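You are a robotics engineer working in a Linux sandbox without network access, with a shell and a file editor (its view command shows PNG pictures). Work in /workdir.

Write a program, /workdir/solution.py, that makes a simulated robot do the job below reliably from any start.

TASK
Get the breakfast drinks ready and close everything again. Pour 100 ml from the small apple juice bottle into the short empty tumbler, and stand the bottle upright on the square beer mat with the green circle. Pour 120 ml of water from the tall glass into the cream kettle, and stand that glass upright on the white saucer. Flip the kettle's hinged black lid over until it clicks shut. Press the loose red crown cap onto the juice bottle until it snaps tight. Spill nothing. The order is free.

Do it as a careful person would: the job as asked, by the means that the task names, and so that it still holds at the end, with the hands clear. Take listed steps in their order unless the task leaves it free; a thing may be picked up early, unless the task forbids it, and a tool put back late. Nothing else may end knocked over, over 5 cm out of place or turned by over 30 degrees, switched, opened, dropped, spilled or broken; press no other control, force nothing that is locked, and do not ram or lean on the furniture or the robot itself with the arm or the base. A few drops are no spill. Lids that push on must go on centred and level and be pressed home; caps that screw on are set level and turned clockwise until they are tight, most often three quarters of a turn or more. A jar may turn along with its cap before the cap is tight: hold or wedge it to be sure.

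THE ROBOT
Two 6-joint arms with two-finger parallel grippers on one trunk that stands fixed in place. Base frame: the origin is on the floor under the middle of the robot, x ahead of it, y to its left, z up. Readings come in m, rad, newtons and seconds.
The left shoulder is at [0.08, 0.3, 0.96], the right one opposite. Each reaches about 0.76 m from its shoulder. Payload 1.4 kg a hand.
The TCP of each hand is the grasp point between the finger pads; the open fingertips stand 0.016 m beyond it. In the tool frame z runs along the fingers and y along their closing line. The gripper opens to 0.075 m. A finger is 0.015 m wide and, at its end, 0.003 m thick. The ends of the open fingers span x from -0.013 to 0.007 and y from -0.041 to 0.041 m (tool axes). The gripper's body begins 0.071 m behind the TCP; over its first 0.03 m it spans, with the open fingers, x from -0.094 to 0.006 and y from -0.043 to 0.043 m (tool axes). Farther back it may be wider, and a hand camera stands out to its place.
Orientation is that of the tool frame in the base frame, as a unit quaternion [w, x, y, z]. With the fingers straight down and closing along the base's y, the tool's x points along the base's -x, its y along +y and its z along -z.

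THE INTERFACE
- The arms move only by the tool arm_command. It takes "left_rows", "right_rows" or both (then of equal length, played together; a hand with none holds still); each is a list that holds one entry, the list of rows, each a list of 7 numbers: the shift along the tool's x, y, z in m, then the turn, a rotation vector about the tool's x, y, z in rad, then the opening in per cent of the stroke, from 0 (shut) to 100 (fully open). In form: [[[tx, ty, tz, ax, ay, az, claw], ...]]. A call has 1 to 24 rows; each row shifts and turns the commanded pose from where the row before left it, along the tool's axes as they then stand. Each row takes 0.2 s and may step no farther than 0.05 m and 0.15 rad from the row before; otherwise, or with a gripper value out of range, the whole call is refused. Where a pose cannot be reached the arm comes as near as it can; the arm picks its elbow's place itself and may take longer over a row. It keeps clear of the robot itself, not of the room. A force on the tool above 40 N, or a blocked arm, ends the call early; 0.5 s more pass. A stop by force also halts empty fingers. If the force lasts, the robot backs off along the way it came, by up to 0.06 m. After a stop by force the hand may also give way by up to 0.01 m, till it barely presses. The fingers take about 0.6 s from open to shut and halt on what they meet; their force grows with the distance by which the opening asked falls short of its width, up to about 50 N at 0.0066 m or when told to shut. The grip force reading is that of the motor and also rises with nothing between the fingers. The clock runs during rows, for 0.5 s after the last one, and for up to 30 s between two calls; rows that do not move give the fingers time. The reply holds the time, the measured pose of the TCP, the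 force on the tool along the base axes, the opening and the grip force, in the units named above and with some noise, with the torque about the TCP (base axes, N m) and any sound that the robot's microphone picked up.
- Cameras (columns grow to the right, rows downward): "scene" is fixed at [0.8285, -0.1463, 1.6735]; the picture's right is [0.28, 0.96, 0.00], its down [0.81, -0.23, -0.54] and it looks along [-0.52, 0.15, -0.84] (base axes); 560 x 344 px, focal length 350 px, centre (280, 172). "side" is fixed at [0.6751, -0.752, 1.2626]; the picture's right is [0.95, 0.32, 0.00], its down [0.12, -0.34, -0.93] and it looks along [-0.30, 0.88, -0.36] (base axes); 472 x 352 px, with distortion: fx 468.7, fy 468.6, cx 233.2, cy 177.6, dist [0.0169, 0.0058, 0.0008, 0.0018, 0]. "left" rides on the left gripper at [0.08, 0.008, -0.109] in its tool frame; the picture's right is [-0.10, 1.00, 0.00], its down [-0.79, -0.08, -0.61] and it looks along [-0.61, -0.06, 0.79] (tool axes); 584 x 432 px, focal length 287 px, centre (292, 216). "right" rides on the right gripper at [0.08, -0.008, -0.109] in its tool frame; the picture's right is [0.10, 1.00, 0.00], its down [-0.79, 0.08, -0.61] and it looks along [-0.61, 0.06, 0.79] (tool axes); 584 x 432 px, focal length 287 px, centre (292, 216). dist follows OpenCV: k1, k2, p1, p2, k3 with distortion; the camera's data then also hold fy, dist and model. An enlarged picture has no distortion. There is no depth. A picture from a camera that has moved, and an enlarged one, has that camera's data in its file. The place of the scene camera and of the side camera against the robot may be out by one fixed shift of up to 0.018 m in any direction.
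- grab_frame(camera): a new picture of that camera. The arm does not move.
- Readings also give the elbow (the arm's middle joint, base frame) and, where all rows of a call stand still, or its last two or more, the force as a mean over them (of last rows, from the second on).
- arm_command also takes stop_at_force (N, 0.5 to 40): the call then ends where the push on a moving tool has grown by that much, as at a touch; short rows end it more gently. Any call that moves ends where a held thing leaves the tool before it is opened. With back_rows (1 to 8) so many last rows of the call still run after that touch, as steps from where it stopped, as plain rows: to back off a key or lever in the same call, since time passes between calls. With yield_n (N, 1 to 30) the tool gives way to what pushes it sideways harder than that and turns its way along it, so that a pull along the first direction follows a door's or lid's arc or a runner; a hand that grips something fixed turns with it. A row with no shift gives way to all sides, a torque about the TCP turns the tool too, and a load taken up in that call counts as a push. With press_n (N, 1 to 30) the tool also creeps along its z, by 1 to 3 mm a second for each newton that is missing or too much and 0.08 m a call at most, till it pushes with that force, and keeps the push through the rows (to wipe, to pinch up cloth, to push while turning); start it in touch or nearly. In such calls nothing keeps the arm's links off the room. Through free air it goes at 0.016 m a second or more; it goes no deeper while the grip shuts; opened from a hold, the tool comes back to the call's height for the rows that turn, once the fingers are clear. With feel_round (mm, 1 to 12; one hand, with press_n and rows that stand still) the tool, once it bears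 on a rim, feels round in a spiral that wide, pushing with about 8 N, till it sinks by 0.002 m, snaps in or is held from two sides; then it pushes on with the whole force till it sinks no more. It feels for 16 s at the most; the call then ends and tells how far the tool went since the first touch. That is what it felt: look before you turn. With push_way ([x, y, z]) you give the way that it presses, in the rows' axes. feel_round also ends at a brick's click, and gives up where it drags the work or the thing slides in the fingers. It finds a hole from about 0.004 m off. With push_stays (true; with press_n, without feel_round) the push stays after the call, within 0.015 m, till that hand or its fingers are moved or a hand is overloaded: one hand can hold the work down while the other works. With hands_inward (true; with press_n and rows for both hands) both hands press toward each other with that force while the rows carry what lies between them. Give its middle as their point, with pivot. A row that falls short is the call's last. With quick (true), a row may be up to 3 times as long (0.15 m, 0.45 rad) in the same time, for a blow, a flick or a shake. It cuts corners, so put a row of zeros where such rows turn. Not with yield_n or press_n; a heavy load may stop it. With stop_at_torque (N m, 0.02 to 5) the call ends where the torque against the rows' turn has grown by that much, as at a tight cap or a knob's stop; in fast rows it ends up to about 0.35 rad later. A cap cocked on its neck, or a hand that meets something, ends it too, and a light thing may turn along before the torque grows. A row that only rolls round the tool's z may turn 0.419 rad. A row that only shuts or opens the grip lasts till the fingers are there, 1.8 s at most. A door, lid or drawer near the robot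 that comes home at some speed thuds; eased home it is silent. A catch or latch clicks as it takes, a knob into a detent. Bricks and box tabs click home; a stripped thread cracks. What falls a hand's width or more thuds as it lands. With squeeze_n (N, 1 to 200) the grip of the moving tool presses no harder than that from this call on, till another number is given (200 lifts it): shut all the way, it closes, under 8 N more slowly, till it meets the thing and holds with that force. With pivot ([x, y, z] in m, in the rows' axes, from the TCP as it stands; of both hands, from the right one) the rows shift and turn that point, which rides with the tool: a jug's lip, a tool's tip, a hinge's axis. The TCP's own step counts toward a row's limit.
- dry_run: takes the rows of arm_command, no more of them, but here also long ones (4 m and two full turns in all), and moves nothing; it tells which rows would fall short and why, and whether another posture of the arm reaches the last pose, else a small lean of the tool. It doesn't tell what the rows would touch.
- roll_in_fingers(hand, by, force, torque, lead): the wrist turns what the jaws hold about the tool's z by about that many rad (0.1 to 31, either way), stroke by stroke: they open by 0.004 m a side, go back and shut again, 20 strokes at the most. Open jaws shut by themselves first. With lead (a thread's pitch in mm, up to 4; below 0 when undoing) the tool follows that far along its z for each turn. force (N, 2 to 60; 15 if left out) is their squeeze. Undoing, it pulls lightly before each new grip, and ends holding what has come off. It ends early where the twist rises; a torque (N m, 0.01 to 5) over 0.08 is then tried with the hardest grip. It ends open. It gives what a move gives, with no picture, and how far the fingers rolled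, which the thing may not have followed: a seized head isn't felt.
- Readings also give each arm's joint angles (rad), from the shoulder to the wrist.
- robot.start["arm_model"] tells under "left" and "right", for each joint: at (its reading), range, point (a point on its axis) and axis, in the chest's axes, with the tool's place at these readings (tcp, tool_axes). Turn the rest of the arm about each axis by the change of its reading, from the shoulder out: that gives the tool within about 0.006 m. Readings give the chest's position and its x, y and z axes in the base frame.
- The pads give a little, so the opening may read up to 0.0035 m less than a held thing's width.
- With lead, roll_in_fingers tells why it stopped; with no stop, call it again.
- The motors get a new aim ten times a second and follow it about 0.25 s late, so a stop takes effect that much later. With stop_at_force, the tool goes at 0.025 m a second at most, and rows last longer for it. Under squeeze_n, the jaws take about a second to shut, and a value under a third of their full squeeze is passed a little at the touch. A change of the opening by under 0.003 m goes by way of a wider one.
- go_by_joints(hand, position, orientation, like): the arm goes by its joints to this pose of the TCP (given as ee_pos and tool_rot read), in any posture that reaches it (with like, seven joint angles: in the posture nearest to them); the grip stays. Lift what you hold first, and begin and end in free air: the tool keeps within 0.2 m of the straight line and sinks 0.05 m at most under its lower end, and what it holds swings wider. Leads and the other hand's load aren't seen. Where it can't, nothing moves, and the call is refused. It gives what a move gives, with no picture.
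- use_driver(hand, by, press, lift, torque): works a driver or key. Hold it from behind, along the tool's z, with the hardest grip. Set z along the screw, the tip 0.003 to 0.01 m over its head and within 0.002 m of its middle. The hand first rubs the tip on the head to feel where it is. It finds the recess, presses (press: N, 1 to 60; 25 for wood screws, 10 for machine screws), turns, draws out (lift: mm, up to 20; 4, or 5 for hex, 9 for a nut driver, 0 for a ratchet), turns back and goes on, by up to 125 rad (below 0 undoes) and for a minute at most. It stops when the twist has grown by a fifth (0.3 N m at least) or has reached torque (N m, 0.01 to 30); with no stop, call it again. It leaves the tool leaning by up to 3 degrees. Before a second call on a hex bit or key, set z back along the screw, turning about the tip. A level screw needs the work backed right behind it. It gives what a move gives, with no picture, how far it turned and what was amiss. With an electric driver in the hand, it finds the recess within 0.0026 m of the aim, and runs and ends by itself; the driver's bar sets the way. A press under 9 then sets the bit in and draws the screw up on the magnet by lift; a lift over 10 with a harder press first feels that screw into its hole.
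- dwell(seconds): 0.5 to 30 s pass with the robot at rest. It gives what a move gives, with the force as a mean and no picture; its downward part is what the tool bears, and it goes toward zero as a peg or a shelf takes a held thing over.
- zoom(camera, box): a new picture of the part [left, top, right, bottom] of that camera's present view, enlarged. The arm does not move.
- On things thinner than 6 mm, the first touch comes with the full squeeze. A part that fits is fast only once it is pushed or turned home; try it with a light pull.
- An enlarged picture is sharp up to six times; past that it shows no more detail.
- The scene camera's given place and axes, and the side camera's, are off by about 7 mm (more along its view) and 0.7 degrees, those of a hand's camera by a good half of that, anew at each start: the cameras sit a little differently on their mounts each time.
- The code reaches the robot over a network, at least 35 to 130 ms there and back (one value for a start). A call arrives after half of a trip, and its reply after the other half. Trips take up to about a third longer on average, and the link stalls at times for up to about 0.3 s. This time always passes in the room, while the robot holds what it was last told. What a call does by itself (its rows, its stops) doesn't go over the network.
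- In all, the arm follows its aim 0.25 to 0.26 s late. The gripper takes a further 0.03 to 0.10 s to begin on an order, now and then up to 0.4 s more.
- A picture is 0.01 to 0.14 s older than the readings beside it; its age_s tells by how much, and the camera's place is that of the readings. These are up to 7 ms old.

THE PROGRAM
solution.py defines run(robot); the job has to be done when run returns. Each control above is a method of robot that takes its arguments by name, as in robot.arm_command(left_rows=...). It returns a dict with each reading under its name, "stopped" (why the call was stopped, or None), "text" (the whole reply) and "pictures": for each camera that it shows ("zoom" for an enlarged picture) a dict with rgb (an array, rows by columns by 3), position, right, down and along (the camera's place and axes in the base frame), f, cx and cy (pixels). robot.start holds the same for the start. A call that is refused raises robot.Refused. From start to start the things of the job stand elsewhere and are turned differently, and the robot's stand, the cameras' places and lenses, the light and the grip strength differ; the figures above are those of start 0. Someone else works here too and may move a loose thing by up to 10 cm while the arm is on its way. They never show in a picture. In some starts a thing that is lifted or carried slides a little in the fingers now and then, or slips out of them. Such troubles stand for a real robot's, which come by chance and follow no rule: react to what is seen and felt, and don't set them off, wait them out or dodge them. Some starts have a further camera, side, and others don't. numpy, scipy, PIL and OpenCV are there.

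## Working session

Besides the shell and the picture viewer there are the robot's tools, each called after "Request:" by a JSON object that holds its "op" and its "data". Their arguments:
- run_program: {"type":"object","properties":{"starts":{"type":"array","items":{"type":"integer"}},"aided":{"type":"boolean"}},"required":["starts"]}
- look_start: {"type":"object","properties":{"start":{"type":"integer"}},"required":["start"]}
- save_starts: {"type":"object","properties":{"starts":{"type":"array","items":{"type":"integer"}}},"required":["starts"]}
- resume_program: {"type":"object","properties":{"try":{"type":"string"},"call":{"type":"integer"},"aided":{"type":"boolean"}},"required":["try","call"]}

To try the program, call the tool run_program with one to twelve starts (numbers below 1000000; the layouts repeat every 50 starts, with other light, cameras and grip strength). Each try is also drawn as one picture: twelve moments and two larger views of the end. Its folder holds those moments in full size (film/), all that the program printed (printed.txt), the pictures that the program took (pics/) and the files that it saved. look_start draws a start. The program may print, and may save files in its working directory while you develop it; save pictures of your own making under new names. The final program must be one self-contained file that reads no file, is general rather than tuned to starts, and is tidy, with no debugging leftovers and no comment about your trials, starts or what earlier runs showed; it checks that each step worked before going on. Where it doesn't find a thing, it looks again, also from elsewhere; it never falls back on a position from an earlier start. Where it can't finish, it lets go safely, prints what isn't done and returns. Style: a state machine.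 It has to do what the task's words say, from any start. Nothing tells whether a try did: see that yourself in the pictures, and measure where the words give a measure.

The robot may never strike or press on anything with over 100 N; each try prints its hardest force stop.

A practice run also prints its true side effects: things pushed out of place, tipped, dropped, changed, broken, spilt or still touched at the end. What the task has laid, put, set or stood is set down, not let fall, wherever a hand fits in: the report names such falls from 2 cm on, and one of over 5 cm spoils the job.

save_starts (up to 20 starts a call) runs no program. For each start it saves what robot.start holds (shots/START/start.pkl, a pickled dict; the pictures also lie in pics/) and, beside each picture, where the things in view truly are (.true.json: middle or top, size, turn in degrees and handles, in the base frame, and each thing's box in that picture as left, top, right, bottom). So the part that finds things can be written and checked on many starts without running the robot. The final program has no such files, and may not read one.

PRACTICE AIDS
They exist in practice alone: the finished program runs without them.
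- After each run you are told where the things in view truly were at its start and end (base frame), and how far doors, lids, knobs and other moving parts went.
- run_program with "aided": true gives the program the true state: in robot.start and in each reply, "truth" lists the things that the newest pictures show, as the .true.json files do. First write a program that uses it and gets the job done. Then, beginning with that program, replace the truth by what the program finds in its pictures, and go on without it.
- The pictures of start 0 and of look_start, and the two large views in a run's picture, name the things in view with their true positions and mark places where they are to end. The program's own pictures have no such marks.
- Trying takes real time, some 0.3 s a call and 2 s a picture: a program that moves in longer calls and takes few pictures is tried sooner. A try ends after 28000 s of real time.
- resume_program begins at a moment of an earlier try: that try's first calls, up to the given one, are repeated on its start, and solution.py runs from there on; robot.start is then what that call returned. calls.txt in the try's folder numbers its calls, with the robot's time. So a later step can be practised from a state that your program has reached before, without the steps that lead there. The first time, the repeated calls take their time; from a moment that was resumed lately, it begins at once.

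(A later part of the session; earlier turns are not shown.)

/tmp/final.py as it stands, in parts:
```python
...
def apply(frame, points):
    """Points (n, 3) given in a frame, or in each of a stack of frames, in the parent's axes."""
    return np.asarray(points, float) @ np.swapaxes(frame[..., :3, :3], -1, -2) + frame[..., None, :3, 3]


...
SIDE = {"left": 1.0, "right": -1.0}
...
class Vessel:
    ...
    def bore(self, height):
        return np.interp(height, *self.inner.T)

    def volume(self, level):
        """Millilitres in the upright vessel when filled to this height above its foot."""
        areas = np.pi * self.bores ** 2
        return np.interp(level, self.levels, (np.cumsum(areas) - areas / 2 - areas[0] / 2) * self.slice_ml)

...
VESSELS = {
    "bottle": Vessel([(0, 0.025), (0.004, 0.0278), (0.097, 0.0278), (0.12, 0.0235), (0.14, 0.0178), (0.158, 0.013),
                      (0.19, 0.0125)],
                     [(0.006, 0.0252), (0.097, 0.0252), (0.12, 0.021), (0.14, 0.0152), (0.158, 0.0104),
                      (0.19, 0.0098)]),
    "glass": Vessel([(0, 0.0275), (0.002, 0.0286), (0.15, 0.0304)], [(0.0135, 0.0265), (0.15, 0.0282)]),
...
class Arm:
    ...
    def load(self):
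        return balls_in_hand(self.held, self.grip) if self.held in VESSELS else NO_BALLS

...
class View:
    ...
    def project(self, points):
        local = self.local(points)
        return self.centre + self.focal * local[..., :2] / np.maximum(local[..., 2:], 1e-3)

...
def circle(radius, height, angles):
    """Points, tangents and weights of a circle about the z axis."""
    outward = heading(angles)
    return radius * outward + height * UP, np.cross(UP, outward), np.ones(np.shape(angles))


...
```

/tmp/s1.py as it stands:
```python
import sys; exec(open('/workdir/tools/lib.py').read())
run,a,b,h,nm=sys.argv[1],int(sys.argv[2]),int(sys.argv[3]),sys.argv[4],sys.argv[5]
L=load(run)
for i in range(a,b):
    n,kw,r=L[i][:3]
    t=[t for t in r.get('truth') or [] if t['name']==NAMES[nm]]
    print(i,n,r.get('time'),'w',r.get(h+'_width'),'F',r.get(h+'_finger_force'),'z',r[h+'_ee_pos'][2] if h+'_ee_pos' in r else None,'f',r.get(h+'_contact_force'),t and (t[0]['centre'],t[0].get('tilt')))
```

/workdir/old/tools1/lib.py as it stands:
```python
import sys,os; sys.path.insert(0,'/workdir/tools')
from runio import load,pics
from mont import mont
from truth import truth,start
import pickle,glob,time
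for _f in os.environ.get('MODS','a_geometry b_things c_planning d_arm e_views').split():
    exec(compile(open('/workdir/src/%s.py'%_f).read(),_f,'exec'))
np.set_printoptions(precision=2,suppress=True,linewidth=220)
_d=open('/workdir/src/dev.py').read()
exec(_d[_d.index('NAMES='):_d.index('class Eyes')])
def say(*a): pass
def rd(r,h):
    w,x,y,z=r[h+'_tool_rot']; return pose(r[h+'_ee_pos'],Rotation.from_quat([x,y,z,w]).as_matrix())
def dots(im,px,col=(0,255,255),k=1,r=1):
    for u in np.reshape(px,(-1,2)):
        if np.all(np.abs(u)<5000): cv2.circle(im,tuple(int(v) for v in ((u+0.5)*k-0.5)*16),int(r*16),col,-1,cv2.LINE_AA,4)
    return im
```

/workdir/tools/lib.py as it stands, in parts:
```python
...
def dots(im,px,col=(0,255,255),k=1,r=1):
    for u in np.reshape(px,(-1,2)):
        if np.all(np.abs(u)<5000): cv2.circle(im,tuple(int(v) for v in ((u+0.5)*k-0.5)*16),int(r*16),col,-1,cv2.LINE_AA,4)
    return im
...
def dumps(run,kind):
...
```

```bash
cd /workdir && for s in 224 76 5; do echo == $s; grep -n "TROUBLE\|own \|grip \|lift 0" runs/064_start$s/out.txt | cut -c1-170; done
```

```text
== 224
36:[59]       own grasp  left 194 width 59.2 [2.0, 1.5, 0.0, 'tilt 0.0/1']
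39:[61]       lift 0.005 borne 3.5 of 4.7 tool err [3.1, -0.9, 2.6] true err [1.9, 0.9, 0.3, 'tilt 0.7/1']
41:[62]       lift 0.02 borne 4.2 of 4.7 tool err [1.7, -0.8, 1.2] true err [2.1, 1.1, -0.1, 'tilt 0.1/1']
43:[63]       lift 0.04 borne 4.9 of 4.7 tool err [-0.4, -0.2, 0.0] true err [2.8, 1.8, 0.8, 'tilt 0.4/1']
45:[64]       lift 0.06 borne 4.7 of 4.7 tool err [-0.5, -0.6, -0.1] true err [2.6, 1.3, 0.6, 'tilt 0.4/1']
46:[65]       own lift  left 194 width 59.2 [2.6, 1.3, 0.6, 'tilt 0.4/1']
47:[66]       grip glass  swing 0 slide 0 q 0.70 seen 0.93 err [2.6, 1.3, 0.6, 'tilt 0.4/1']
60:[72]       own before  left 194 width 59.2 [6.8, 6.5, 6.9, 'tilt 0.8/1']
72:[82]       own after  left 104 width 59.2 [6.3, 7.0, 7.0, 'tilt 1.2/1']
73:[83]       grip glass  swing 0 slide 25 q 0.49 seen 0.79 err [6.4, 6.5, -18.0, 'tilt 1.2/1']
74:[83] TROUBLE Trouble('the glass slipped in the fingers') 
109:[110]       own grasp  left 110 width 58.1 [3.5, 0.3, 0.0, 'tilt 0.0/0']
112:[112]       lift 0.005 borne 4.5 of 3.9 tool err [-1.4, -0.8, 0.9] true err [3.2, 1.0, 0.2, 'tilt 0.6/0']
114:[113]       lift 0.02 borne 3.2 of 3.9 tool err [0.3, -0.3, 0.8] true err [4.1, 1.4, 0.1, 'tilt 0.2/0']
116:[114]       lift 0.04 borne 3.0 of 3.9 tool err [1.1, -0.3, 0.8] true err [4.0, 1.4, 0.2, 'tilt 0.2/0']
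118:[115]       lift 0.06 borne 3.0 of 3.9 tool err [1.0, -0.6, 0.9] true err [3.9, 1.1, 0.2, 'tilt 0.2/0']
119:[116]       own lift  left 110 width 58.1 [3.9, 1.1, 0.2, 'tilt 0.2/0']
120:[117]       grip glass  swing 0 slide 0 q 0.65 seen 0.95 err [3.9, 1.1, 0.2, 'tilt 0.2/0']
133:[123]       own before  left 110 width 58.1 [9.0, 5.7, 8.8, 'tilt 1.0/1']
145:[135]       own after  left 79 width 58.1 [7.0, 4.9, 7.5, 'tilt 0.6/0']
146:[136]       grip glass  swing 0 slide 0 q 0.41 seen 0.93 err [7.0, 4.9, 7.5, 'tilt 0.6/0']
157:[143]       own stand  left 79 width 58.1 [5.1, -0.1, 7.2, 'tilt 0.7/1']
158:[144]       grip glass  swing 0 slide 0 q 0.58 seen 0.91 err [5.1, -0.1, 7.2, 'tilt 0.7/1']
175:[155]       own before  left 81 width 58.0 [10.4, 6.0, 6.5, 'tilt 1.3/1']
187:[168]       own after  left 72 width 58.0 [7.6, 4.2, 7.3, 'tilt 0.7/0']
188:[169]       grip glass  swing 0 slide 25 q 0.52 seen 0.81 err [7.7, 3.9, -17.7, 'tilt 0.7/0']
189:[169] TROUBLE Trouble('the glass slipped in the fingers') 
219:[204]       own grasp  left 73 width 59.9 [2.0, 0.2, 0.0, 'tilt 0.0/0']
221:[206]       lift 0.005 borne 2.7 of 3.5 tool err [1.4, -0.6, 0.7] true err [2.8, 0.8, 0.6, 'tilt 0.4/0']
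223:[207]       lift 0.02 borne 2.8 of 3.5 tool err [1.0, -0.8, 0.3] true err [2.4, 0.7, 0.2, 'tilt 0.2/0']
225:[208]       lift 0.04 borne 3.2 of 3.5 tool err [0.7, 0.3, -0.2] true err [3.0, 1.8, 0.7, 'tilt 0.4/0']
227:[209]       lift 0.06 borne 3.0 of 3.5 tool err [0.0, -0.3, 0.3] true err [3.4, 1.2, 1.2, 'tilt 0.3/0']
228:[210]       own lift  left 73 width 59.9 [3.4, 1.2, 1.2, 'tilt 0.3/0']
229:[211]       grip glass  swing 0 slide 0 q 0.63 seen 0.94 err [3.4, 1.2, 1.2, 'tilt 0.3/0']
239:[216]       own stand  left 73 width 59.9 [4.1, -0.6, 7.0, 'tilt 1.0/1']
240:[217]       grip glass  swing 2 slide 0 q 0.59 seen 0.90 err [3.6, 0.5, 7.2, 'tilt 1.0/1']
300:[265]       own grasp  left 218 width 53.9 [-3.6, -0.7, 0.0, 'tilt 0.0/0']
302:[267]       lift 0.005 borne 4.3 of 4.5 tool err [0.6, -0.2, -4.5] true err [-2.8, -1.5, 1.2, 'tilt 0.1/0']
303:[268]       lift 0.02 borne 4.3 of 4.5 tool err [0.6, -0.1, -4.4] true err [-2.9, -1.4, 1.2, 'tilt 0.1/0']
304:[269]       lift 0.04 borne 4.2 of 4.5 tool err [-0.0, -1.3, -6.1] true err [-2.5, -2.5, 0.5, 'tilt 0.3/0']
305:[270]       lift 0.06 borne 4.3 of 4.5 tool err [0.3, -0.8, -6.9] true err [-2.1, -2.0, 1.8, 'tilt 0.4/0']
306:[271]       own lift  left 218 width 53.9 [-2.1, -2.0, 0.8, 'tilt 0.4/0']
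307:[272]       grip bottle  swing 2 slide 0 q 0.57 seen 0.21 err [-1.8, -1.5, 1.0, 'tilt 2.4/0']
320:[279]       own before  left 218 width 53.9 [-1.8, -5.5, 4.4, 'tilt 1.6/1']
326:[288]       own after  left 146 width 53.7 [-2.3, -4.8, 6.2, 'tilt 0.3/0']
327:[289]       grip bottle  swing 0 slide 0 q 0.51 seen 0.73 err [-2.3, -4.8, 6.2, 'tilt 0.3/0']
341:[297]       own before  left 147 width 53.7 [-2.2, -5.1, 6.8, 'tilt 0.5/0']
347:[309]       own after  left 118 width 53.7 [-1.9, -5.5, 6.4, 'tilt 0.8/1']
348:[310]       grip bottle  swing 0 slide 0 q 0.50 seen 0.73 err [-1.9, -5.5, 6.4, 'tilt 0.8/1']
359:[317]       own stand  left 120 width 53.7 [-0.3, -4.6, 3.8, 'tilt 0.8/1']
360:[318]       grip bottle  swing 0 slide 0 q 0.50 seen 0.45 err [-0.3, -4.6, 3.8, 'tilt 0.8/1']
400:[362]       cap in hand  [0.0, 0.0, 0.0] q 0.73 grip [-0.6, 0.0, 15.5] err [2.8, -3.0, 0.0, 'tilt 0.0/1']
404:[367]       cap in hand  [0.0, 0.8, -0.2] q 0.77 grip [-0.6, 0.8, 15.7] err [3.2, 1.3, -1.2, 'tilt 0.3/1']
== 76
38:[62]       own grasp  left 220 width 51.6 [-0.5, 1.4, 0.0, 'tilt 0.0/1']
40:[64]       lift 0.005 borne 4.5 of 4.5 tool err [1.9, -0.3, 0.6] true err [-1.8, 0.9, -0.0, 'tilt 0.4/1']
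41:[65]       lift 0.02 borne 4.1 of 4.5 tool err [2.0, -0.0, 1.5] true err [-0.7, 2.2, -0.2, 'tilt 0.7/1']
42:[66]       lift 0.04 borne 4.2 of 4.5 tool err [0.7, 0.7, 0.1] true err [-1.1, 1.9, -0.5, 'tilt 0.4/1']
43:[67]       lift 0.06 borne 3.9 of 4.5 tool err [0.7, 0.1, 0.5] true err [-1.1, 1.4, -0.1, 'tilt 0.7/1']
44:[68]       own lift  left 220 width 51.6 [-1.1, 1.4, -0.1, 'tilt 0.7/1']
45:[69]       grip bottle  swing 0 slide 0 q 0.51 seen 0.94 err [-1.1, 1.4, -0.1, 'tilt 0.7/1']
57:[75]       own before  left 220 width 51.6 [-4.6, 5.1, 0.5, 'tilt 0.7/1']
63:[84]       own after  left 148 width 51.7 [-7.2, 6.3, 5.5, 'tilt 0.3/6']
64:[85]       grip bottle  swing -6 slide 0 q 0.35 seen 0.96 err [-8.6, 6.9, 4.9, 'tilt 5.8/6']
78:[93]       own before  left 162 width 51.7 [-7.5, 5.7, 5.9, 'tilt 0.3/6']
84:[104]       own after  left 120 width 51.7 [-9.1, 7.0, 5.3, 'tilt 0.5/16']
85:[105]       grip bottle  swing -16 slide 0 q 0.41 seen 0.79 err [-12.8, 8.5, 3.2, 'tilt 15.9/16']
86:[105] TROUBLE Trouble('the bottle slipped in the fingers') 
117:[139]       own grasp  left 145 width 55.4 [-6.7, 6.8, 0.0, 'tilt 0.0/0']
119:[141]       lift 0.005 borne 4.2 of 3.8 tool err [1.4, 1.5, 1.0] true err [-7.0, 7.0, -0.0, 'tilt 0.1/0']
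120:[142]       lift 0.02 borne 3.5 of 3.8 tool err [1.0, 1.3, -0.0] true err [-6.4, 6.8, -0.1, 'tilt 0.2/0']
121:[143]       lift 0.04 borne 3.6 of 3.8 tool err [0.5, 1.5, -0.3] true err [-6.9, 7.0, -0.4, 'tilt 0.2/0']
122:[144]       lift 0.06 borne 3.5 of 3.8 tool err [0.7, 1.5, 0.1] true err [-6.7, 7.0, 0.0, 'tilt 0.2/0']
123:[145]       own lift  left 145 width 55.4 [-6.7, 7.0, 0.0, 'tilt 0.2/0']
124:[146]       grip bottle  swing 0 slide 0 q 0.54 seen 0.95 err [-6.7, 7.0, 0.0, 'tilt 0.2/0']
136:[152]       own before  left 145 width 55.4 [-10.6, 6.8, 1.3, 'tilt 0.6/0']
142:[163]       own after  left 120 width 55.4 [-10.4, 5.9, 1.2, 'tilt 0.2/0']
143:[164]       grip bottle  swing 0 slide 0 q 0.33 seen 0.96 err [-10.4, 5.9, 1.2, 'tilt 0.2/0']
154:[171]       own stand  left 120 width 55.4 [-5.9, 6.4, -0.0, 'tilt 0.5/0']
155:[172]       grip bottle  swing 0 slide 0 q 0.48 seen 0.92 err [-5.9, 6.4, -0.0, 'tilt 0.5/0']
195:[212]       cap in hand  [1.6, -0.4, 0.0] q 0.75 grip [-3.8, -0.4, 15.2] err [3.0, -1.0, 0.0, 'tilt 0.0/0']
206:[232]       cap in hand  [0.0, -0.4, -0.6] q 0.78 grip [-3.8, -0.8, 15.8] err [-0.2, -1.2, -2.8, 'tilt 0.2/2']
224:[250]       cap in hand  [0.0, -0.4, -0.0] q 0.78 grip [-3.8, -1.2, 15.8] err [0.5, 0.6, -2.1, 'tilt 0.3/1']
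264:[285]       own grasp  left 196 width 58.8 [-0.6, -1.2, -0.0, 'tilt 0.0/0']
266:[287]       lift 0.005 borne 4.9 of 4.7 tool err [0.2, 0.3, 0.2] true err [-1.5, -2.8, -0.7, 'tilt 0.2/0']
267:[288]       lift 0.02 borne 4.4 of 4.7 tool err [1.0, 0.1, 0.7] true err [-1.5, -2.9, -0.2, 'tilt 0.5/1']
268:[289]       lift 0.04 borne 4.5 of 4.7 tool err [1.1, 0.2, 1.5] true err [-1.5, -2.8, 0.5, 'tilt 0.5/1']
269:[290]       lift 0.06 borne 4.5 of 4.7 tool err [0.8, -0.1, 1.1] true err [-1.7, -3.1, 0.2, 'tilt 0.5/1']
270:[291]       own lift  left 196 width 58.8 [-1.7, -3.1, 0.2, 'tilt 0.5/1']
271:[292]       grip glass  swing 0 slide 0 q 0.73 seen 0.67 err [-1.7, -3.1, 0.2, 'tilt 0.5/1']
283:[298]       own before  left 196 width 58.8 [-5.0, -0.2, -1.6, 'tilt 0.3/1']
289:[307]       own after  left 106 width 58.3 [-8.0, 0.4, -1.4, 'tilt 0.8/4']
290:[308]       grip glass  swing 0 slide 0 q 0.56 seen 0.88 err [-8.0, 0.4, -1.4, 'tilt 0.8/4']
300:[315]       own stand  left 106 width 58.5 [-3.2, -8.0, 2.1, 'tilt 0.3/4']
301:[316]       grip glass  swing -4 slide 0 q 0.66 seen 0.69 err [-2.8, -6.9, 1.9, 'tilt 4.3/4']
315:[324]       own before  left 110 width 58.7 [-7.6, 2.7, 2.1, 'tilt 3.4/0']
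321:[336]       own after  left 81 width 58.5 [-10.2, 0.1, 3.0, 'tilt 3.8/3']
322:[337]       grip glass  swing -4 slide 0 q 0.53 seen 0.88 err [-9.1, 0.1, 2.8, 'tilt 0.7/3']
332:[345]       own stand  left 81 width 58.5 [-2.9, -7.5, 2.9, 'tilt 4.3/2']
333:[346]       grip glass  swing -6 slide 0 q 0.67 seen 0.67 err [-2.3, -5.8, 2.5, 'tilt 1.7/2']
347:[354]       own before  left 88 width 59.1 [-9.3, 3.4, 9.9, 'tilt 5.8/1']
353:[367]       own after  left 78 width 59.1 [-10.1, 1.4, 9.6, 'tilt 5.2/1']
354:[368]       grip glass  swing -8 slide 25 q 0.57 seen 0.84 err [-6.5, 0.9, -15.9, 'tilt 2.9/1']
355:[368] TROUBLE Trouble('the glass slipped in the fingers') 
384:[402]       own grasp  left 75 width 59.6 [-1.6, -3.9, 0.0, 'tilt 0.0/1']
386:[404]       lift 0.005 borne 3.2 of 3.5 tool err [1.3, 0.9, 1.7] true err [-1.8, -4.7, -0.3, 'tilt 0.2/1']
387:[405]       lift 0.02 borne 3.4 of 3.5 tool err [0.2, 0.0, 0.5] true err [-2.0, -4.6, -0.6, 'tilt 0.2/1']
388:[406]       lift 0.04 borne 3.3 of 3.5 tool err [1.1, 0.4, 0.9] true err [-2.0, -5.2, -0.2, 'tilt 0.2/1']
389:[407]       lift 0.06 borne 3.2 of 3.5 tool err [0.7, 0.7, 1.6] true err [-2.4, -4.9, 0.5, 'tilt 0.2/1']
390:[408]       own lift  left 75 width 59.6 [-2.4, -4.9, 0.5, 'tilt 0.2/1']
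391:[409]       grip glass  swing 0 slide 0 q 0.63 seen 0.69 err [-2.4, -4.9, 0.5, 'tilt 0.2/1']
400:[414]       own stand  left 75 width 59.6 [-0.9, -7.9, -0.6, 'tilt 0.1/0']
401:[415]       grip glass  swing 0 slide 0 q 0.63 seen 0.70 err [-0.9, -7.9, -0.6, 'tilt 0.1/0']
455:[462]       own grasp  left 121 width 52.2 [-0.8, -1.3, -0.0, 'tilt 0.0/0']
457:[463]    !!! MOVED crown cap [0.392, 0.254, 0.938] [0.391, 0.255, 0.942] go_by_joints
458:[464]       lift 0.005 borne 3.2 of 3.5 tool err [1.0, -0.8, -0.8] true err [-0.8, -2.5, -0.5, 'tilt 0.1/0']
459:[464]    !!! MOVED crown cap [0.391, 0.255, 0.942] [0.389, 0.255, 0.958] go_by_joints
460:[465]       lift 0.02 borne 3.6 of 3.5 tool err [0.6, -0.7, 0.3] true err [-0.2, -2.3, -0.4, 'tilt 0.2/0']
461:[465]    !!! MOVED crown cap [0.389, 0.255, 0.958] [0.389, 0.255, 0.978] go_by_joints
462:[466]       lift 0.04 borne 3.3 of 3.5 tool err [0.6, -0.6, 0.3] true err [-0.2, -2.3, -0.4, 'tilt 0.1/0']
463:[466]    !!! MOVED crown cap [0.389, 0.255, 0.978] [0.389, 0.255, 0.998] go_by_joints
464:[467]       lift 0.06 borne 3.5 of 3.5 tool err [1.0, -0.1, -0.1] true err [0.3, -1.8, -0.7, 'tilt 0.1/0']
465:[468]       own lift  left 121 width 51.8 [0.3, -1.8, -0.7, 'tilt 0.1/0']
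466:[469]       grip bottle  swing 0 slide 0 q 0.48 seen 0.88 err [0.3, -1.8, -0.7, 'tilt 0.1/0']
475:[472]    !!! MOVED crown cap [0.389, 0.255, 0.998] [0.381, 0.259, 0.997] arm_command
476:[474]       own stand  left 121 width 51.8 [1.0, 3.2, 0.1, 'tilt 0.4/0']
477:[475]       grip bottle  swing 0 slide 0 q 0.51 seen 0.92 err [1.0, 3.2, 0.1, 'tilt 0.4/0']
480:[476]    !!! MOVED crown cap [0.381, 0.259, 0.997] [0.381, 0.259, 0.977] go_by_joints
481:[477]    !!! MOVED crown cap [0.381, 0.259, 0.977] [0.381, 0.259, 0.962] go_by_joints
482:[478]    !!! MOVED crown cap [0.381, 0.259, 0.962] [0.381, 0.259, 0.947] go_by_joints
483:[479]    !!! MOVED crown cap [0.381, 0.259, 0.947] [0.381, 0.259, 0.938] go_by_joints
485:[482]    !!! MOVED crown cap [0.381, 0.259, 0.938] [0.385, 0.26, 0.938] arm_command
== 5
36:[58]       own grasp  left 196 width 59.4 [0.9, -3.9, 0.0, 'tilt 0.0/0']
38:[60]       lift 0.005 borne 4.8 of 4.7 tool err [-0.1, -0.6, -5.6] true err [-1.1, -2.6, -0.3, 'tilt 0.4/0']
39:[61]       lift 0.02 borne 4.5 of 4.7 tool err [0.9, -0.6, -1.9] true err [-0.8, -3.4, -0.6, 'tilt 0.2/0']
40:[62]       lift 0.04 borne 4.6 of 4.7 tool err [0.4, -1.1, -3.5] true err [-0.4, -4.0, -0.3, 'tilt 0.1/0']
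41:[63]       lift 0.06 borne 4.6 of 4.7 tool err [1.5, -1.4, -3.5] true err [-0.4, -4.3, -0.2, 'tilt 0.1/0']
42:[64]       own lift  left 196 width 59.4 [-0.4, -4.3, -0.2, 'tilt 0.1/0']
43:[65]       grip glass  swing 0 slide 0 q 0.66 seen 0.90 err [-0.4, -4.3, -0.2, 'tilt 0.1/0']
55:[72]       own before  left 196 width 58.4 [-4.5, -3.4, -2.1, 'tilt 0.4/1']
61:[81]       own after  left 106 width 58.4 [-4.6, -4.3, -3.3, 'tilt 0.5/2']
62:[82]       grip glass  swing -2 slide 0 q 0.49 seen 0.75 err [-3.5, -4.0, -3.5, 'tilt 2.3/2']
72:[89]       own stand  left 111 width 57.5 [2.1, 1.6, -1.9, 'tilt 2.1/2']
73:[90]       grip glass  swing -4 slide 0 q 0.68 seen 0.94 err [2.7, 3.8, -2.3, 'tilt 1.9/2']
87:[98]       own before  left 105 width 56.8 [3.5, -1.7, -0.5, 'tilt 3.0/4']
93:[110]       own after  left 80 width 56.8 [3.6, -0.7, -0.2, 'tilt 4.1/3']
94:[111]       grip glass  swing -8 slide 0 q 0.50 seen 0.96 err [8.0, 0.6, -2.0, 'tilt 4.0/3']
108:[119]       own before  left 84 width 56.8 [2.6, -0.2, 1.5, 'tilt 7.7/1']
114:[131]       own after  left 75 width 55.8 [7.3, -1.8, 1.2, 'tilt 8.1/3']
115:[132]       grip glass  swing -2 slide 0 q 0.17 seen 0.79 err [8.4, -1.7, 0.8, 'tilt 6.1/3']
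125:[139]       own stand  left 75 width 55.8 [5.1, 8.7, 0.4, 'tilt 7.7/3']
126:[140]       grip glass  swing -6 slide 0 q 0.41 seen 0.93 err [6.3, 11.9, -0.5, 'tilt 1.7/3']
189:[199]       own grasp  left 217 width 54.4 [0.7, -0.6, 0.0, 'tilt 0.0/0']
191:[201]       lift 0.005 borne 4.4 of 4.5 tool err [-0.3, -0.5, -5.2] true err [0.4, -0.6, -0.0, 'tilt 0.2/0']
192:[202]       lift 0.02 borne 2.5 of 4.5 tool err [5.9, -2.7, 14.5] true err [4.9, -2.6, 34.4, 'tilt 3.1/0']
193:[203] TROUBLE Trouble('the bottle slipped in the fingers') 
222:[231]       own grasp  left 217 width 53.3 [0.4, 0.6, -0.0, 'tilt 0.0/0']
224:[233]       lift 0.005 borne 4.6 of 4.5 tool err [0.3, -0.2, -4.0] true err [-1.2, -0.2, -0.2, 'tilt 0.2/0']
225:[234]       lift 0.02 borne 2.1 of 4.5 tool err [9.0, -3.4, 26.6] true err [5.5, -3.1, 44.9, 'tilt 4.4/0']
226:[234] TROUBLE Trouble('the bottle slipped in the fingers') 
255:[262]       own grasp  left 217 width 52.1 [0.5, -0.4, 0.0, 'tilt 0.0/0']
257:[264]       lift 0.005 borne 4.1 of 4.5 tool err [-0.0, 1.9, -4.5] true err [0.4, 1.3, -0.0, 'tilt 0.2/0']
258:[265]       lift 0.02 borne 4.2 of 4.5 tool err [-0.1, 1.0, -5.9] true err [0.4, 0.4, -0.4, 'tilt 0.3/0']
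259:[266]       lift 0.04 borne 3.9 of 4.5 tool err [-0.2, 0.9, -4.2] true err [0.2, 0.3, -0.7, 'tilt 0.2/0']
260:[267]       lift 0.06 borne 4.2 of 4.5 tool err [0.2, 0.1, -5.1] true err [-0.4, -0.5, -0.6, 'tilt 0.3/0']
261:[268]       own lift  left 217 width 52.1 [-0.4, -0.5, -0.6, 'tilt 0.3/0']
262:[269]       grip bottle  swing 0 slide 0 q 0.61 seen 0.95 err [-0.4, -0.5, -0.6, 'tilt 0.3/0']
274:[275]       own before  left 217 width 52.1 [-0.6, 0.4, -0.6, 'tilt 0.8/1']
280:[284]       own after  left 145 width 52.1 [-1.2, -0.0, -0.3, 'tilt 0.4/1']
281:[285]       grip bottle  swing 0 slide 0 q 0.47 seen 0.95 err [-1.2, -0.0, -0.3, 'tilt 0.4/1']
295:[293]       own before  left 149 width 51.9 [-0.3, -0.1, -1.7, 'tilt 0.3/1']
301:[304]       own after  left 117 width 51.9 [-0.5, 0.1, -0.4, 'tilt 0.4/1']
302:[305]       grip bottle  swing 0 slide 0 q 0.45 seen 0.95 err [-0.5, 0.1, -0.4, 'tilt 0.4/1']
313:[312]       own stand  left 119 width 51.3 [1.1, 1.3, -2.9, 'tilt 0.4/1']
314:[313]       grip bottle  swing 0 slide 0 q 0.53 seen 0.90 err [1.1, 1.3, -2.9, 'tilt 0.4/1']
354:[352]       cap in hand  [3.0, -1.4, 0.0] q 0.84 grip [-6.2, -1.4, 19.9] err [0.2, -2.0, 0.0, 'tilt 0.0/0']
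358:[357]       cap in hand  [0.0, -0.2, 0.4] q 0.77 grip [-6.3, -1.6, 19.6] err [2.3, 0.6, 0.2, 'tilt 0.2/0']
```

```bash
cd /workdir && sed -i 's/n,kw,r,dt=L\[i\]/n,kw,r=L[i][:3]/' /tmp/s1.py && python3 /tmp/s1.py 064_start58 62 80 left bottle; echo; python3 /tmp/s1.py 064_start5 197 206 left bottle; echo;  python3 /tmp/s1.py 064_start5 229 237 left bottle
```

```text
62 zoom None w None F None z None f None ([0.673, 0.133, 0.841], 0)
63 arm_command 105.2 w 0.0749 F 0.1 z 0.855 f [-6.0, 1.6, 1.9] ([0.673, 0.133, 0.841], 0)
64 go_by_joints 105.9 w 0.0749 F 0.0 z 0.8536 f [-6.8, 1.9, 2.4] ([0.673, 0.133, 0.841], 0)
65 arm_command 107.5 w 0.0541 F 56.0 z 0.8531 f [-2.4, 1.4, 2.2] ([0.673, 0.133, 0.841], 0)
66 grab_frame None w None F None z None f None ([0.673, 0.133, 0.841], 0)
67 go_by_joints 108.4 w 0.0541 F 56.2 z 0.8552 f [0.8, 0.3, -2.6] ([0.673, 0.132, 0.841], 0)
68 go_by_joints 109.2 w 0.0541 F 55.8 z 0.8583 f [1.4, 0.3, -9.1] ([0.673, 0.132, 0.841], 0)
69 go_by_joints 110.0 w 0.0541 F 56.1 z 0.8761 f [4.8, -1.5, -8.5] ([0.674, 0.132, 0.859], 1)
70 go_by_joints 110.8 w 0.0541 F 55.8 z 0.8928 f [1.7, 0.2, -8.9] ([0.672, 0.133, 0.875], 0)
71 go_by_joints 111.6 w 0.0547 F 0.0 z 0.9238 f [1.9, 0.9, -6.3] ([0.672, 0.138, 0.845], 2)
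72 grab_frame None w None F None z None f None ([0.673, 0.137, 0.842], 2)
73 zoom None w None F None z None f None ([0.667, 0.133, 0.842], 2)
74 zoom None w None F None z None f None ([0.671, 0.136, 0.841], 1)
75 zoom None w None F None z None f None ([0.67, 0.135, 0.841], 0)
76 zoom None w None F None z None f None ([0.67, 0.135, 0.841], 0)
77 arm_command 116.9 w 0.0206 F 55.7 z 1.0045 f [-5.6, -3.0, -4.8] ([0.635, 0.467, 0.89], 1)
78 arm_command 121.5 w 0.0206 F 56.1 z 1.0341 f [1.3, -0.3, -0.9] ([0.659, 0.136, 0.918], 2)
79 go_by_joints 122.3 w 0.0206 F 56.1 z 1.012 f [1.2, 0.2, -1.2] ([0.657, 0.136, 0.896], 1)

197 go_by_joints 268.0 w 0.0749 F 0.1 z 0.8276 f [0.3, 0.8, 1.1] ([0.667, 0.086, 0.841], 0)
198 arm_command 269.7 w 0.0544 F 59.2 z 0.828 f [-3.7, 1.5, 2.2] ([0.666, 0.084, 0.841], 0)
199 grab_frame None w None F None z None f None ([0.666, 0.084, 0.841], 0)
200 go_by_joints 270.7 w 0.0544 F 58.8 z 0.8299 f [-3.3, 2.1, -2.8] ([0.666, 0.084, 0.841], 0)
201 go_by_joints 271.6 w 0.0544 F 58.7 z 0.8316 f [-0.6, 0.9, -8.3] ([0.666, 0.084, 0.841], 0)
202 go_by_joints 272.4 w 0.0559 F 0.2 z 0.8665 f [1.1, -0.8, -3.2] ([0.667, 0.084, 0.841], 0)
203 go_by_joints 273.8 w 0.0358 F 56.6 z 0.8854 f [1.4, -1.6, -3.6] ([0.661, 0.086, 0.841], 0)
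204 arm_command 275.6 w 0.0748 F 0.0 z 0.9022 f [2.4, -0.4, -3.2] ([0.661, 0.086, 0.841], 0)
205 go_by_joints 276.4 w 0.0748 F 0.1 z 0.9019 f [-0.6, 0.3, -0.1] ([0.661, 0.086, 0.841], 0)

229 arm_command 309.2 w 0.0748 F 0.0 z 0.8293 f [-5.1, 1.4, 1.6] ([0.661, 0.086, 0.841], 0)
230 arm_command 310.8 w 0.0533 F 58.8 z 0.8294 f [-3.1, 0.8, 1.6] ([0.661, 0.085, 0.841], 0)
231 grab_frame None w None F None z None f None ([0.66, 0.085, 0.841], 0)
232 go_by_joints 311.8 w 0.0533 F 58.8 z 0.8307 f [0.2, -0.6, -0.5] ([0.661, 0.085, 0.841], 0)
233 go_by_joints 312.7 w 0.0533 F 59.0 z 0.8328 f [0.8, 0.2, -8.1] ([0.661, 0.085, 0.841], 0)
234 go_by_joints 313.6 w 0.0542 F 0.0 z 0.8786 f [-0.4, 0.6, -2.6] ([0.662, 0.085, 0.841], 0)
235 arm_command 315.4 w 0.075 F 0.1 z 0.8913 f [0.0, 0.0, -1.9] ([0.662, 0.085, 0.841], 0)
236 go_by_joints 316.3 w 0.075 F 0.1 z 0.8913 f [2.1, -0.3, -0.3] ([0.662, 0.085, 0.841], 0)
```

```bash
cd /workdir && cat > /tmp/s2.py <<'E'
import sys; exec(open('/workdir/tools/lib.py').read())
nl=0
for d in sorted(glob.glob('/workdir/runs/0[3-6]*_start*')):
    run=os.path.basename(d)
    try: L=load(run)
    except Exception: continue
    for h in SIDE:
        hold=None; prev=None
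        for i,e in enumerate(L):
            n,kw,r=e[:3]
            if h+'_width' not in r: continue
            rows=kw.get(h+'_rows')
            w,F,z=r[h+'_width'],r[h+'_finger_force'],r[h+'_ee_pos'][2]
            if rows and rows[0][-1][6]>1: hold=None
            if hold is None:
                if rows and rows[0][-1][6]<1 and w>0.02 and F>20: hold=(i,w,F,z,r['time']); nl+=1; prev=(w,F)
                continue
            if F<0.8*hold[2] or abs(w-prev[0])>0.004 or (w-prev[0]>0.00035 and i-hold[0]<8):
                print(run,h,'call',i,'(+%d, %.1fs)'%(i-hold[0],r['time']-hold[4]),n,'w0 %.1f w %.1f prev %.1f F %.1f/%.0f dz %.0f'%(hold[1]*1e3,w*1e3,prev[0]*1e3,F,hold[2],(z-hold[3])*1e3),(r.get('stopped') or '')[:50])
            prev=(w,F)
print(nl,'holds')
E
OMP_NUM_THREADS=1 python3 /tmp/s2.py
```

```text
045_start25 right call 147 (+1, 0.8s) go_by_joints w0 53.1 w 53.5 prev 53.1 F 51.6/52 dz 1 
045_start3 right call 168 (+4, 3.8s) go_by_joints w0 59.7 w 0.0 prev 59.7 F 42.0/54 dz 90 
045_start5 right call 55 (+3, 2.6s) go_by_joints w0 59.6 w 49.5 prev 59.6 F 0.1/59 dz 66 
047_start101 left call 332 (+3, 2.4s) go_by_joints w0 58.3 w 59.7 prev 58.3 F 0.2/50 dz 26 
047_start101 right call 76 (+15, 13.1s) go_by_joints w0 55.3 w 53.1 prev 54.3 F 38.2/51 dz 98 
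047_start121 left call 192 (+3, 2.4s) go_by_joints w0 51.6 w 52.7 prev 51.6 F 0.0/56 dz 53 
047_start121 right call 63 (+4, 3.1s) go_by_joints w0 58.5 w 48.6 prev 58.5 F 0.1/56 dz 94 
048_start119 left call 285 (+2, 2.0s) arm_command w0 28.4 w 28.8 prev 28.4 F 58.3/58 dz 45 
048_start132 right call 63 (+4, 3.8s) go_by_joints w0 58.9 w 0.2 prev 58.9 F 36.1/51 dz 96 
048_start132 right call 91 (+3, 3.1s) go_by_joints w0 58.5 w 58.9 prev 58.5 F 50.9/50 dz 43 
059_start66 right call 198 (+4, 3.4s) go_by_joints w0 59.9 w 62.7 prev 59.9 F 0.0/55 dz 50 
059_start66 right call 199 (+5, 4.6s) go_by_joints w0 59.9 w 0.0 prev 62.7 F 31.2/55 dz 107 stopped (right hand): the held thing left the tool
059_start76 right call 334 (+4, 3.7s) go_by_joints w0 59.1 w 0.2 prev 59.1 F 40.7/53 dz 74 
060_start132 left call 168 (+5, 3.9s) go_by_joints w0 54.8 w 21.7 prev 54.8 F 50.7/51 dz 93 
061_start58 right call 222 (+3, 2.4s) go_by_joints w0 58.5 w 59.1 prev 58.5 F 55.9/56 dz 26 
063_start231 right call 206 (+3, 2.4s) go_by_joints w0 59.4 w 59.8 prev 59.4 F 59.0/59 dz 42 
064_start5 left call 202 (+4, 2.7s) go_by_joints w0 54.4 w 55.9 prev 54.4 F 0.2/59 dz 39 
064_start5 left call 203 (+5, 4.1s) go_by_joints w0 54.4 w 35.8 prev 55.9 F 56.6/59 dz 57 
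064_start5 left call 234 (+4, 2.8s) go_by_joints w0 53.3 w 54.2 prev 53.3 F 0.0/59 dz 49 
064_start58 left call 71 (+6, 4.1s) go_by_joints w0 54.1 w 54.7 prev 54.1 F 0.0/56 dz 71 
064_start58 left call 77 (+12, 9.4s) arm_command w0 54.1 w 20.6 prev 54.7 F 55.7/56 dz 151 
399 holds
```

```bash
cd /workdir && cat tools/mont.py; cat > /tmp/o1.py <<'E'
import sys; exec(open('/workdir/tools/lib.py').read())
ims=[]
for run in sys.argv[2:]:
    for e in dumps(run,'own'):
        if e['name']!=sys.argv[1]: continue
        v=e['views'][0]; ves=VESSELS[e['name']]; fr=e['tool']@e['grip']
        lv=np.interp(e['left'],ves.volume(ves.levels),ves.levels)
        im=v.rgb.copy()
        for r,h,c in ((ves.bore(lv),lv,(255,0,0)),(ves.mouth,ves.height,(0,255,0)),(ves.outer[1,1],0.002,(0,255,0))):
            dots(im,v.project(apply(fr,circle(r,h,np.arange(16)*np.pi/8)[0])),c,1,1.5)
        im=np.ascontiguousarray(im[::-1,::-1][:,150:440]); cv2.putText(im,'%s %s %d'%(run[9:],e['when'],e['call']),(3,14),0,0.5,(255,0,255),2)
        ims.append(im)
ims=ims[:18]
while len(ims)%6: ims.append(ims[0]*0)
from PIL import Image
Image.fromarray(np.vstack([np.hstack(ims[i:i+6]) for i in range(0,len(ims),6)])).save('/workdir/view/m.png')
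E
OMP_NUM_THREADS=1 python3 /tmp/o1.py glass 064_start76 064_start58
```

```text
import sys
from PIL import Image, ImageDraw
def mont(paths, out, cols=3, scale=1.0, labels=None):
    ims=[Image.open(p).convert('RGB') if isinstance(p,str) else Image.fromarray(p) for p in paths]
    ims=[i.resize((int(i.width*scale),int(i.height*scale)),Image.LANCZOS) for i in ims]
    w=max(i.width for i in ims);h=max(i.height for i in ims)
    rows=(len(ims)+cols-1)//cols
    M=Image.new('RGB',(w*cols,h*rows))
    for k,i in enumerate(ims):
        M.paste(i,((k%cols)*w,(k//cols)*h))
        t=labels[k] if labels else (paths[k][-30:] if isinstance(paths[k],str) else str(k))
        d=ImageDraw.Draw(M); d.rectangle([(k%cols)*w,(k//cols)*h,(k%cols)*w+6*len(str(t))+4,(k//cols)*h+12],fill=(0,0,0)); d.text(((k%cols)*w+2,(k//cols)*h),str(t),fill=(255,255,0))
    M.save(out)
if __name__=='__main__':
    mont(sys.argv[4:],sys.argv[1],int(sys.argv[2]),float(sys.argv[3]))
```

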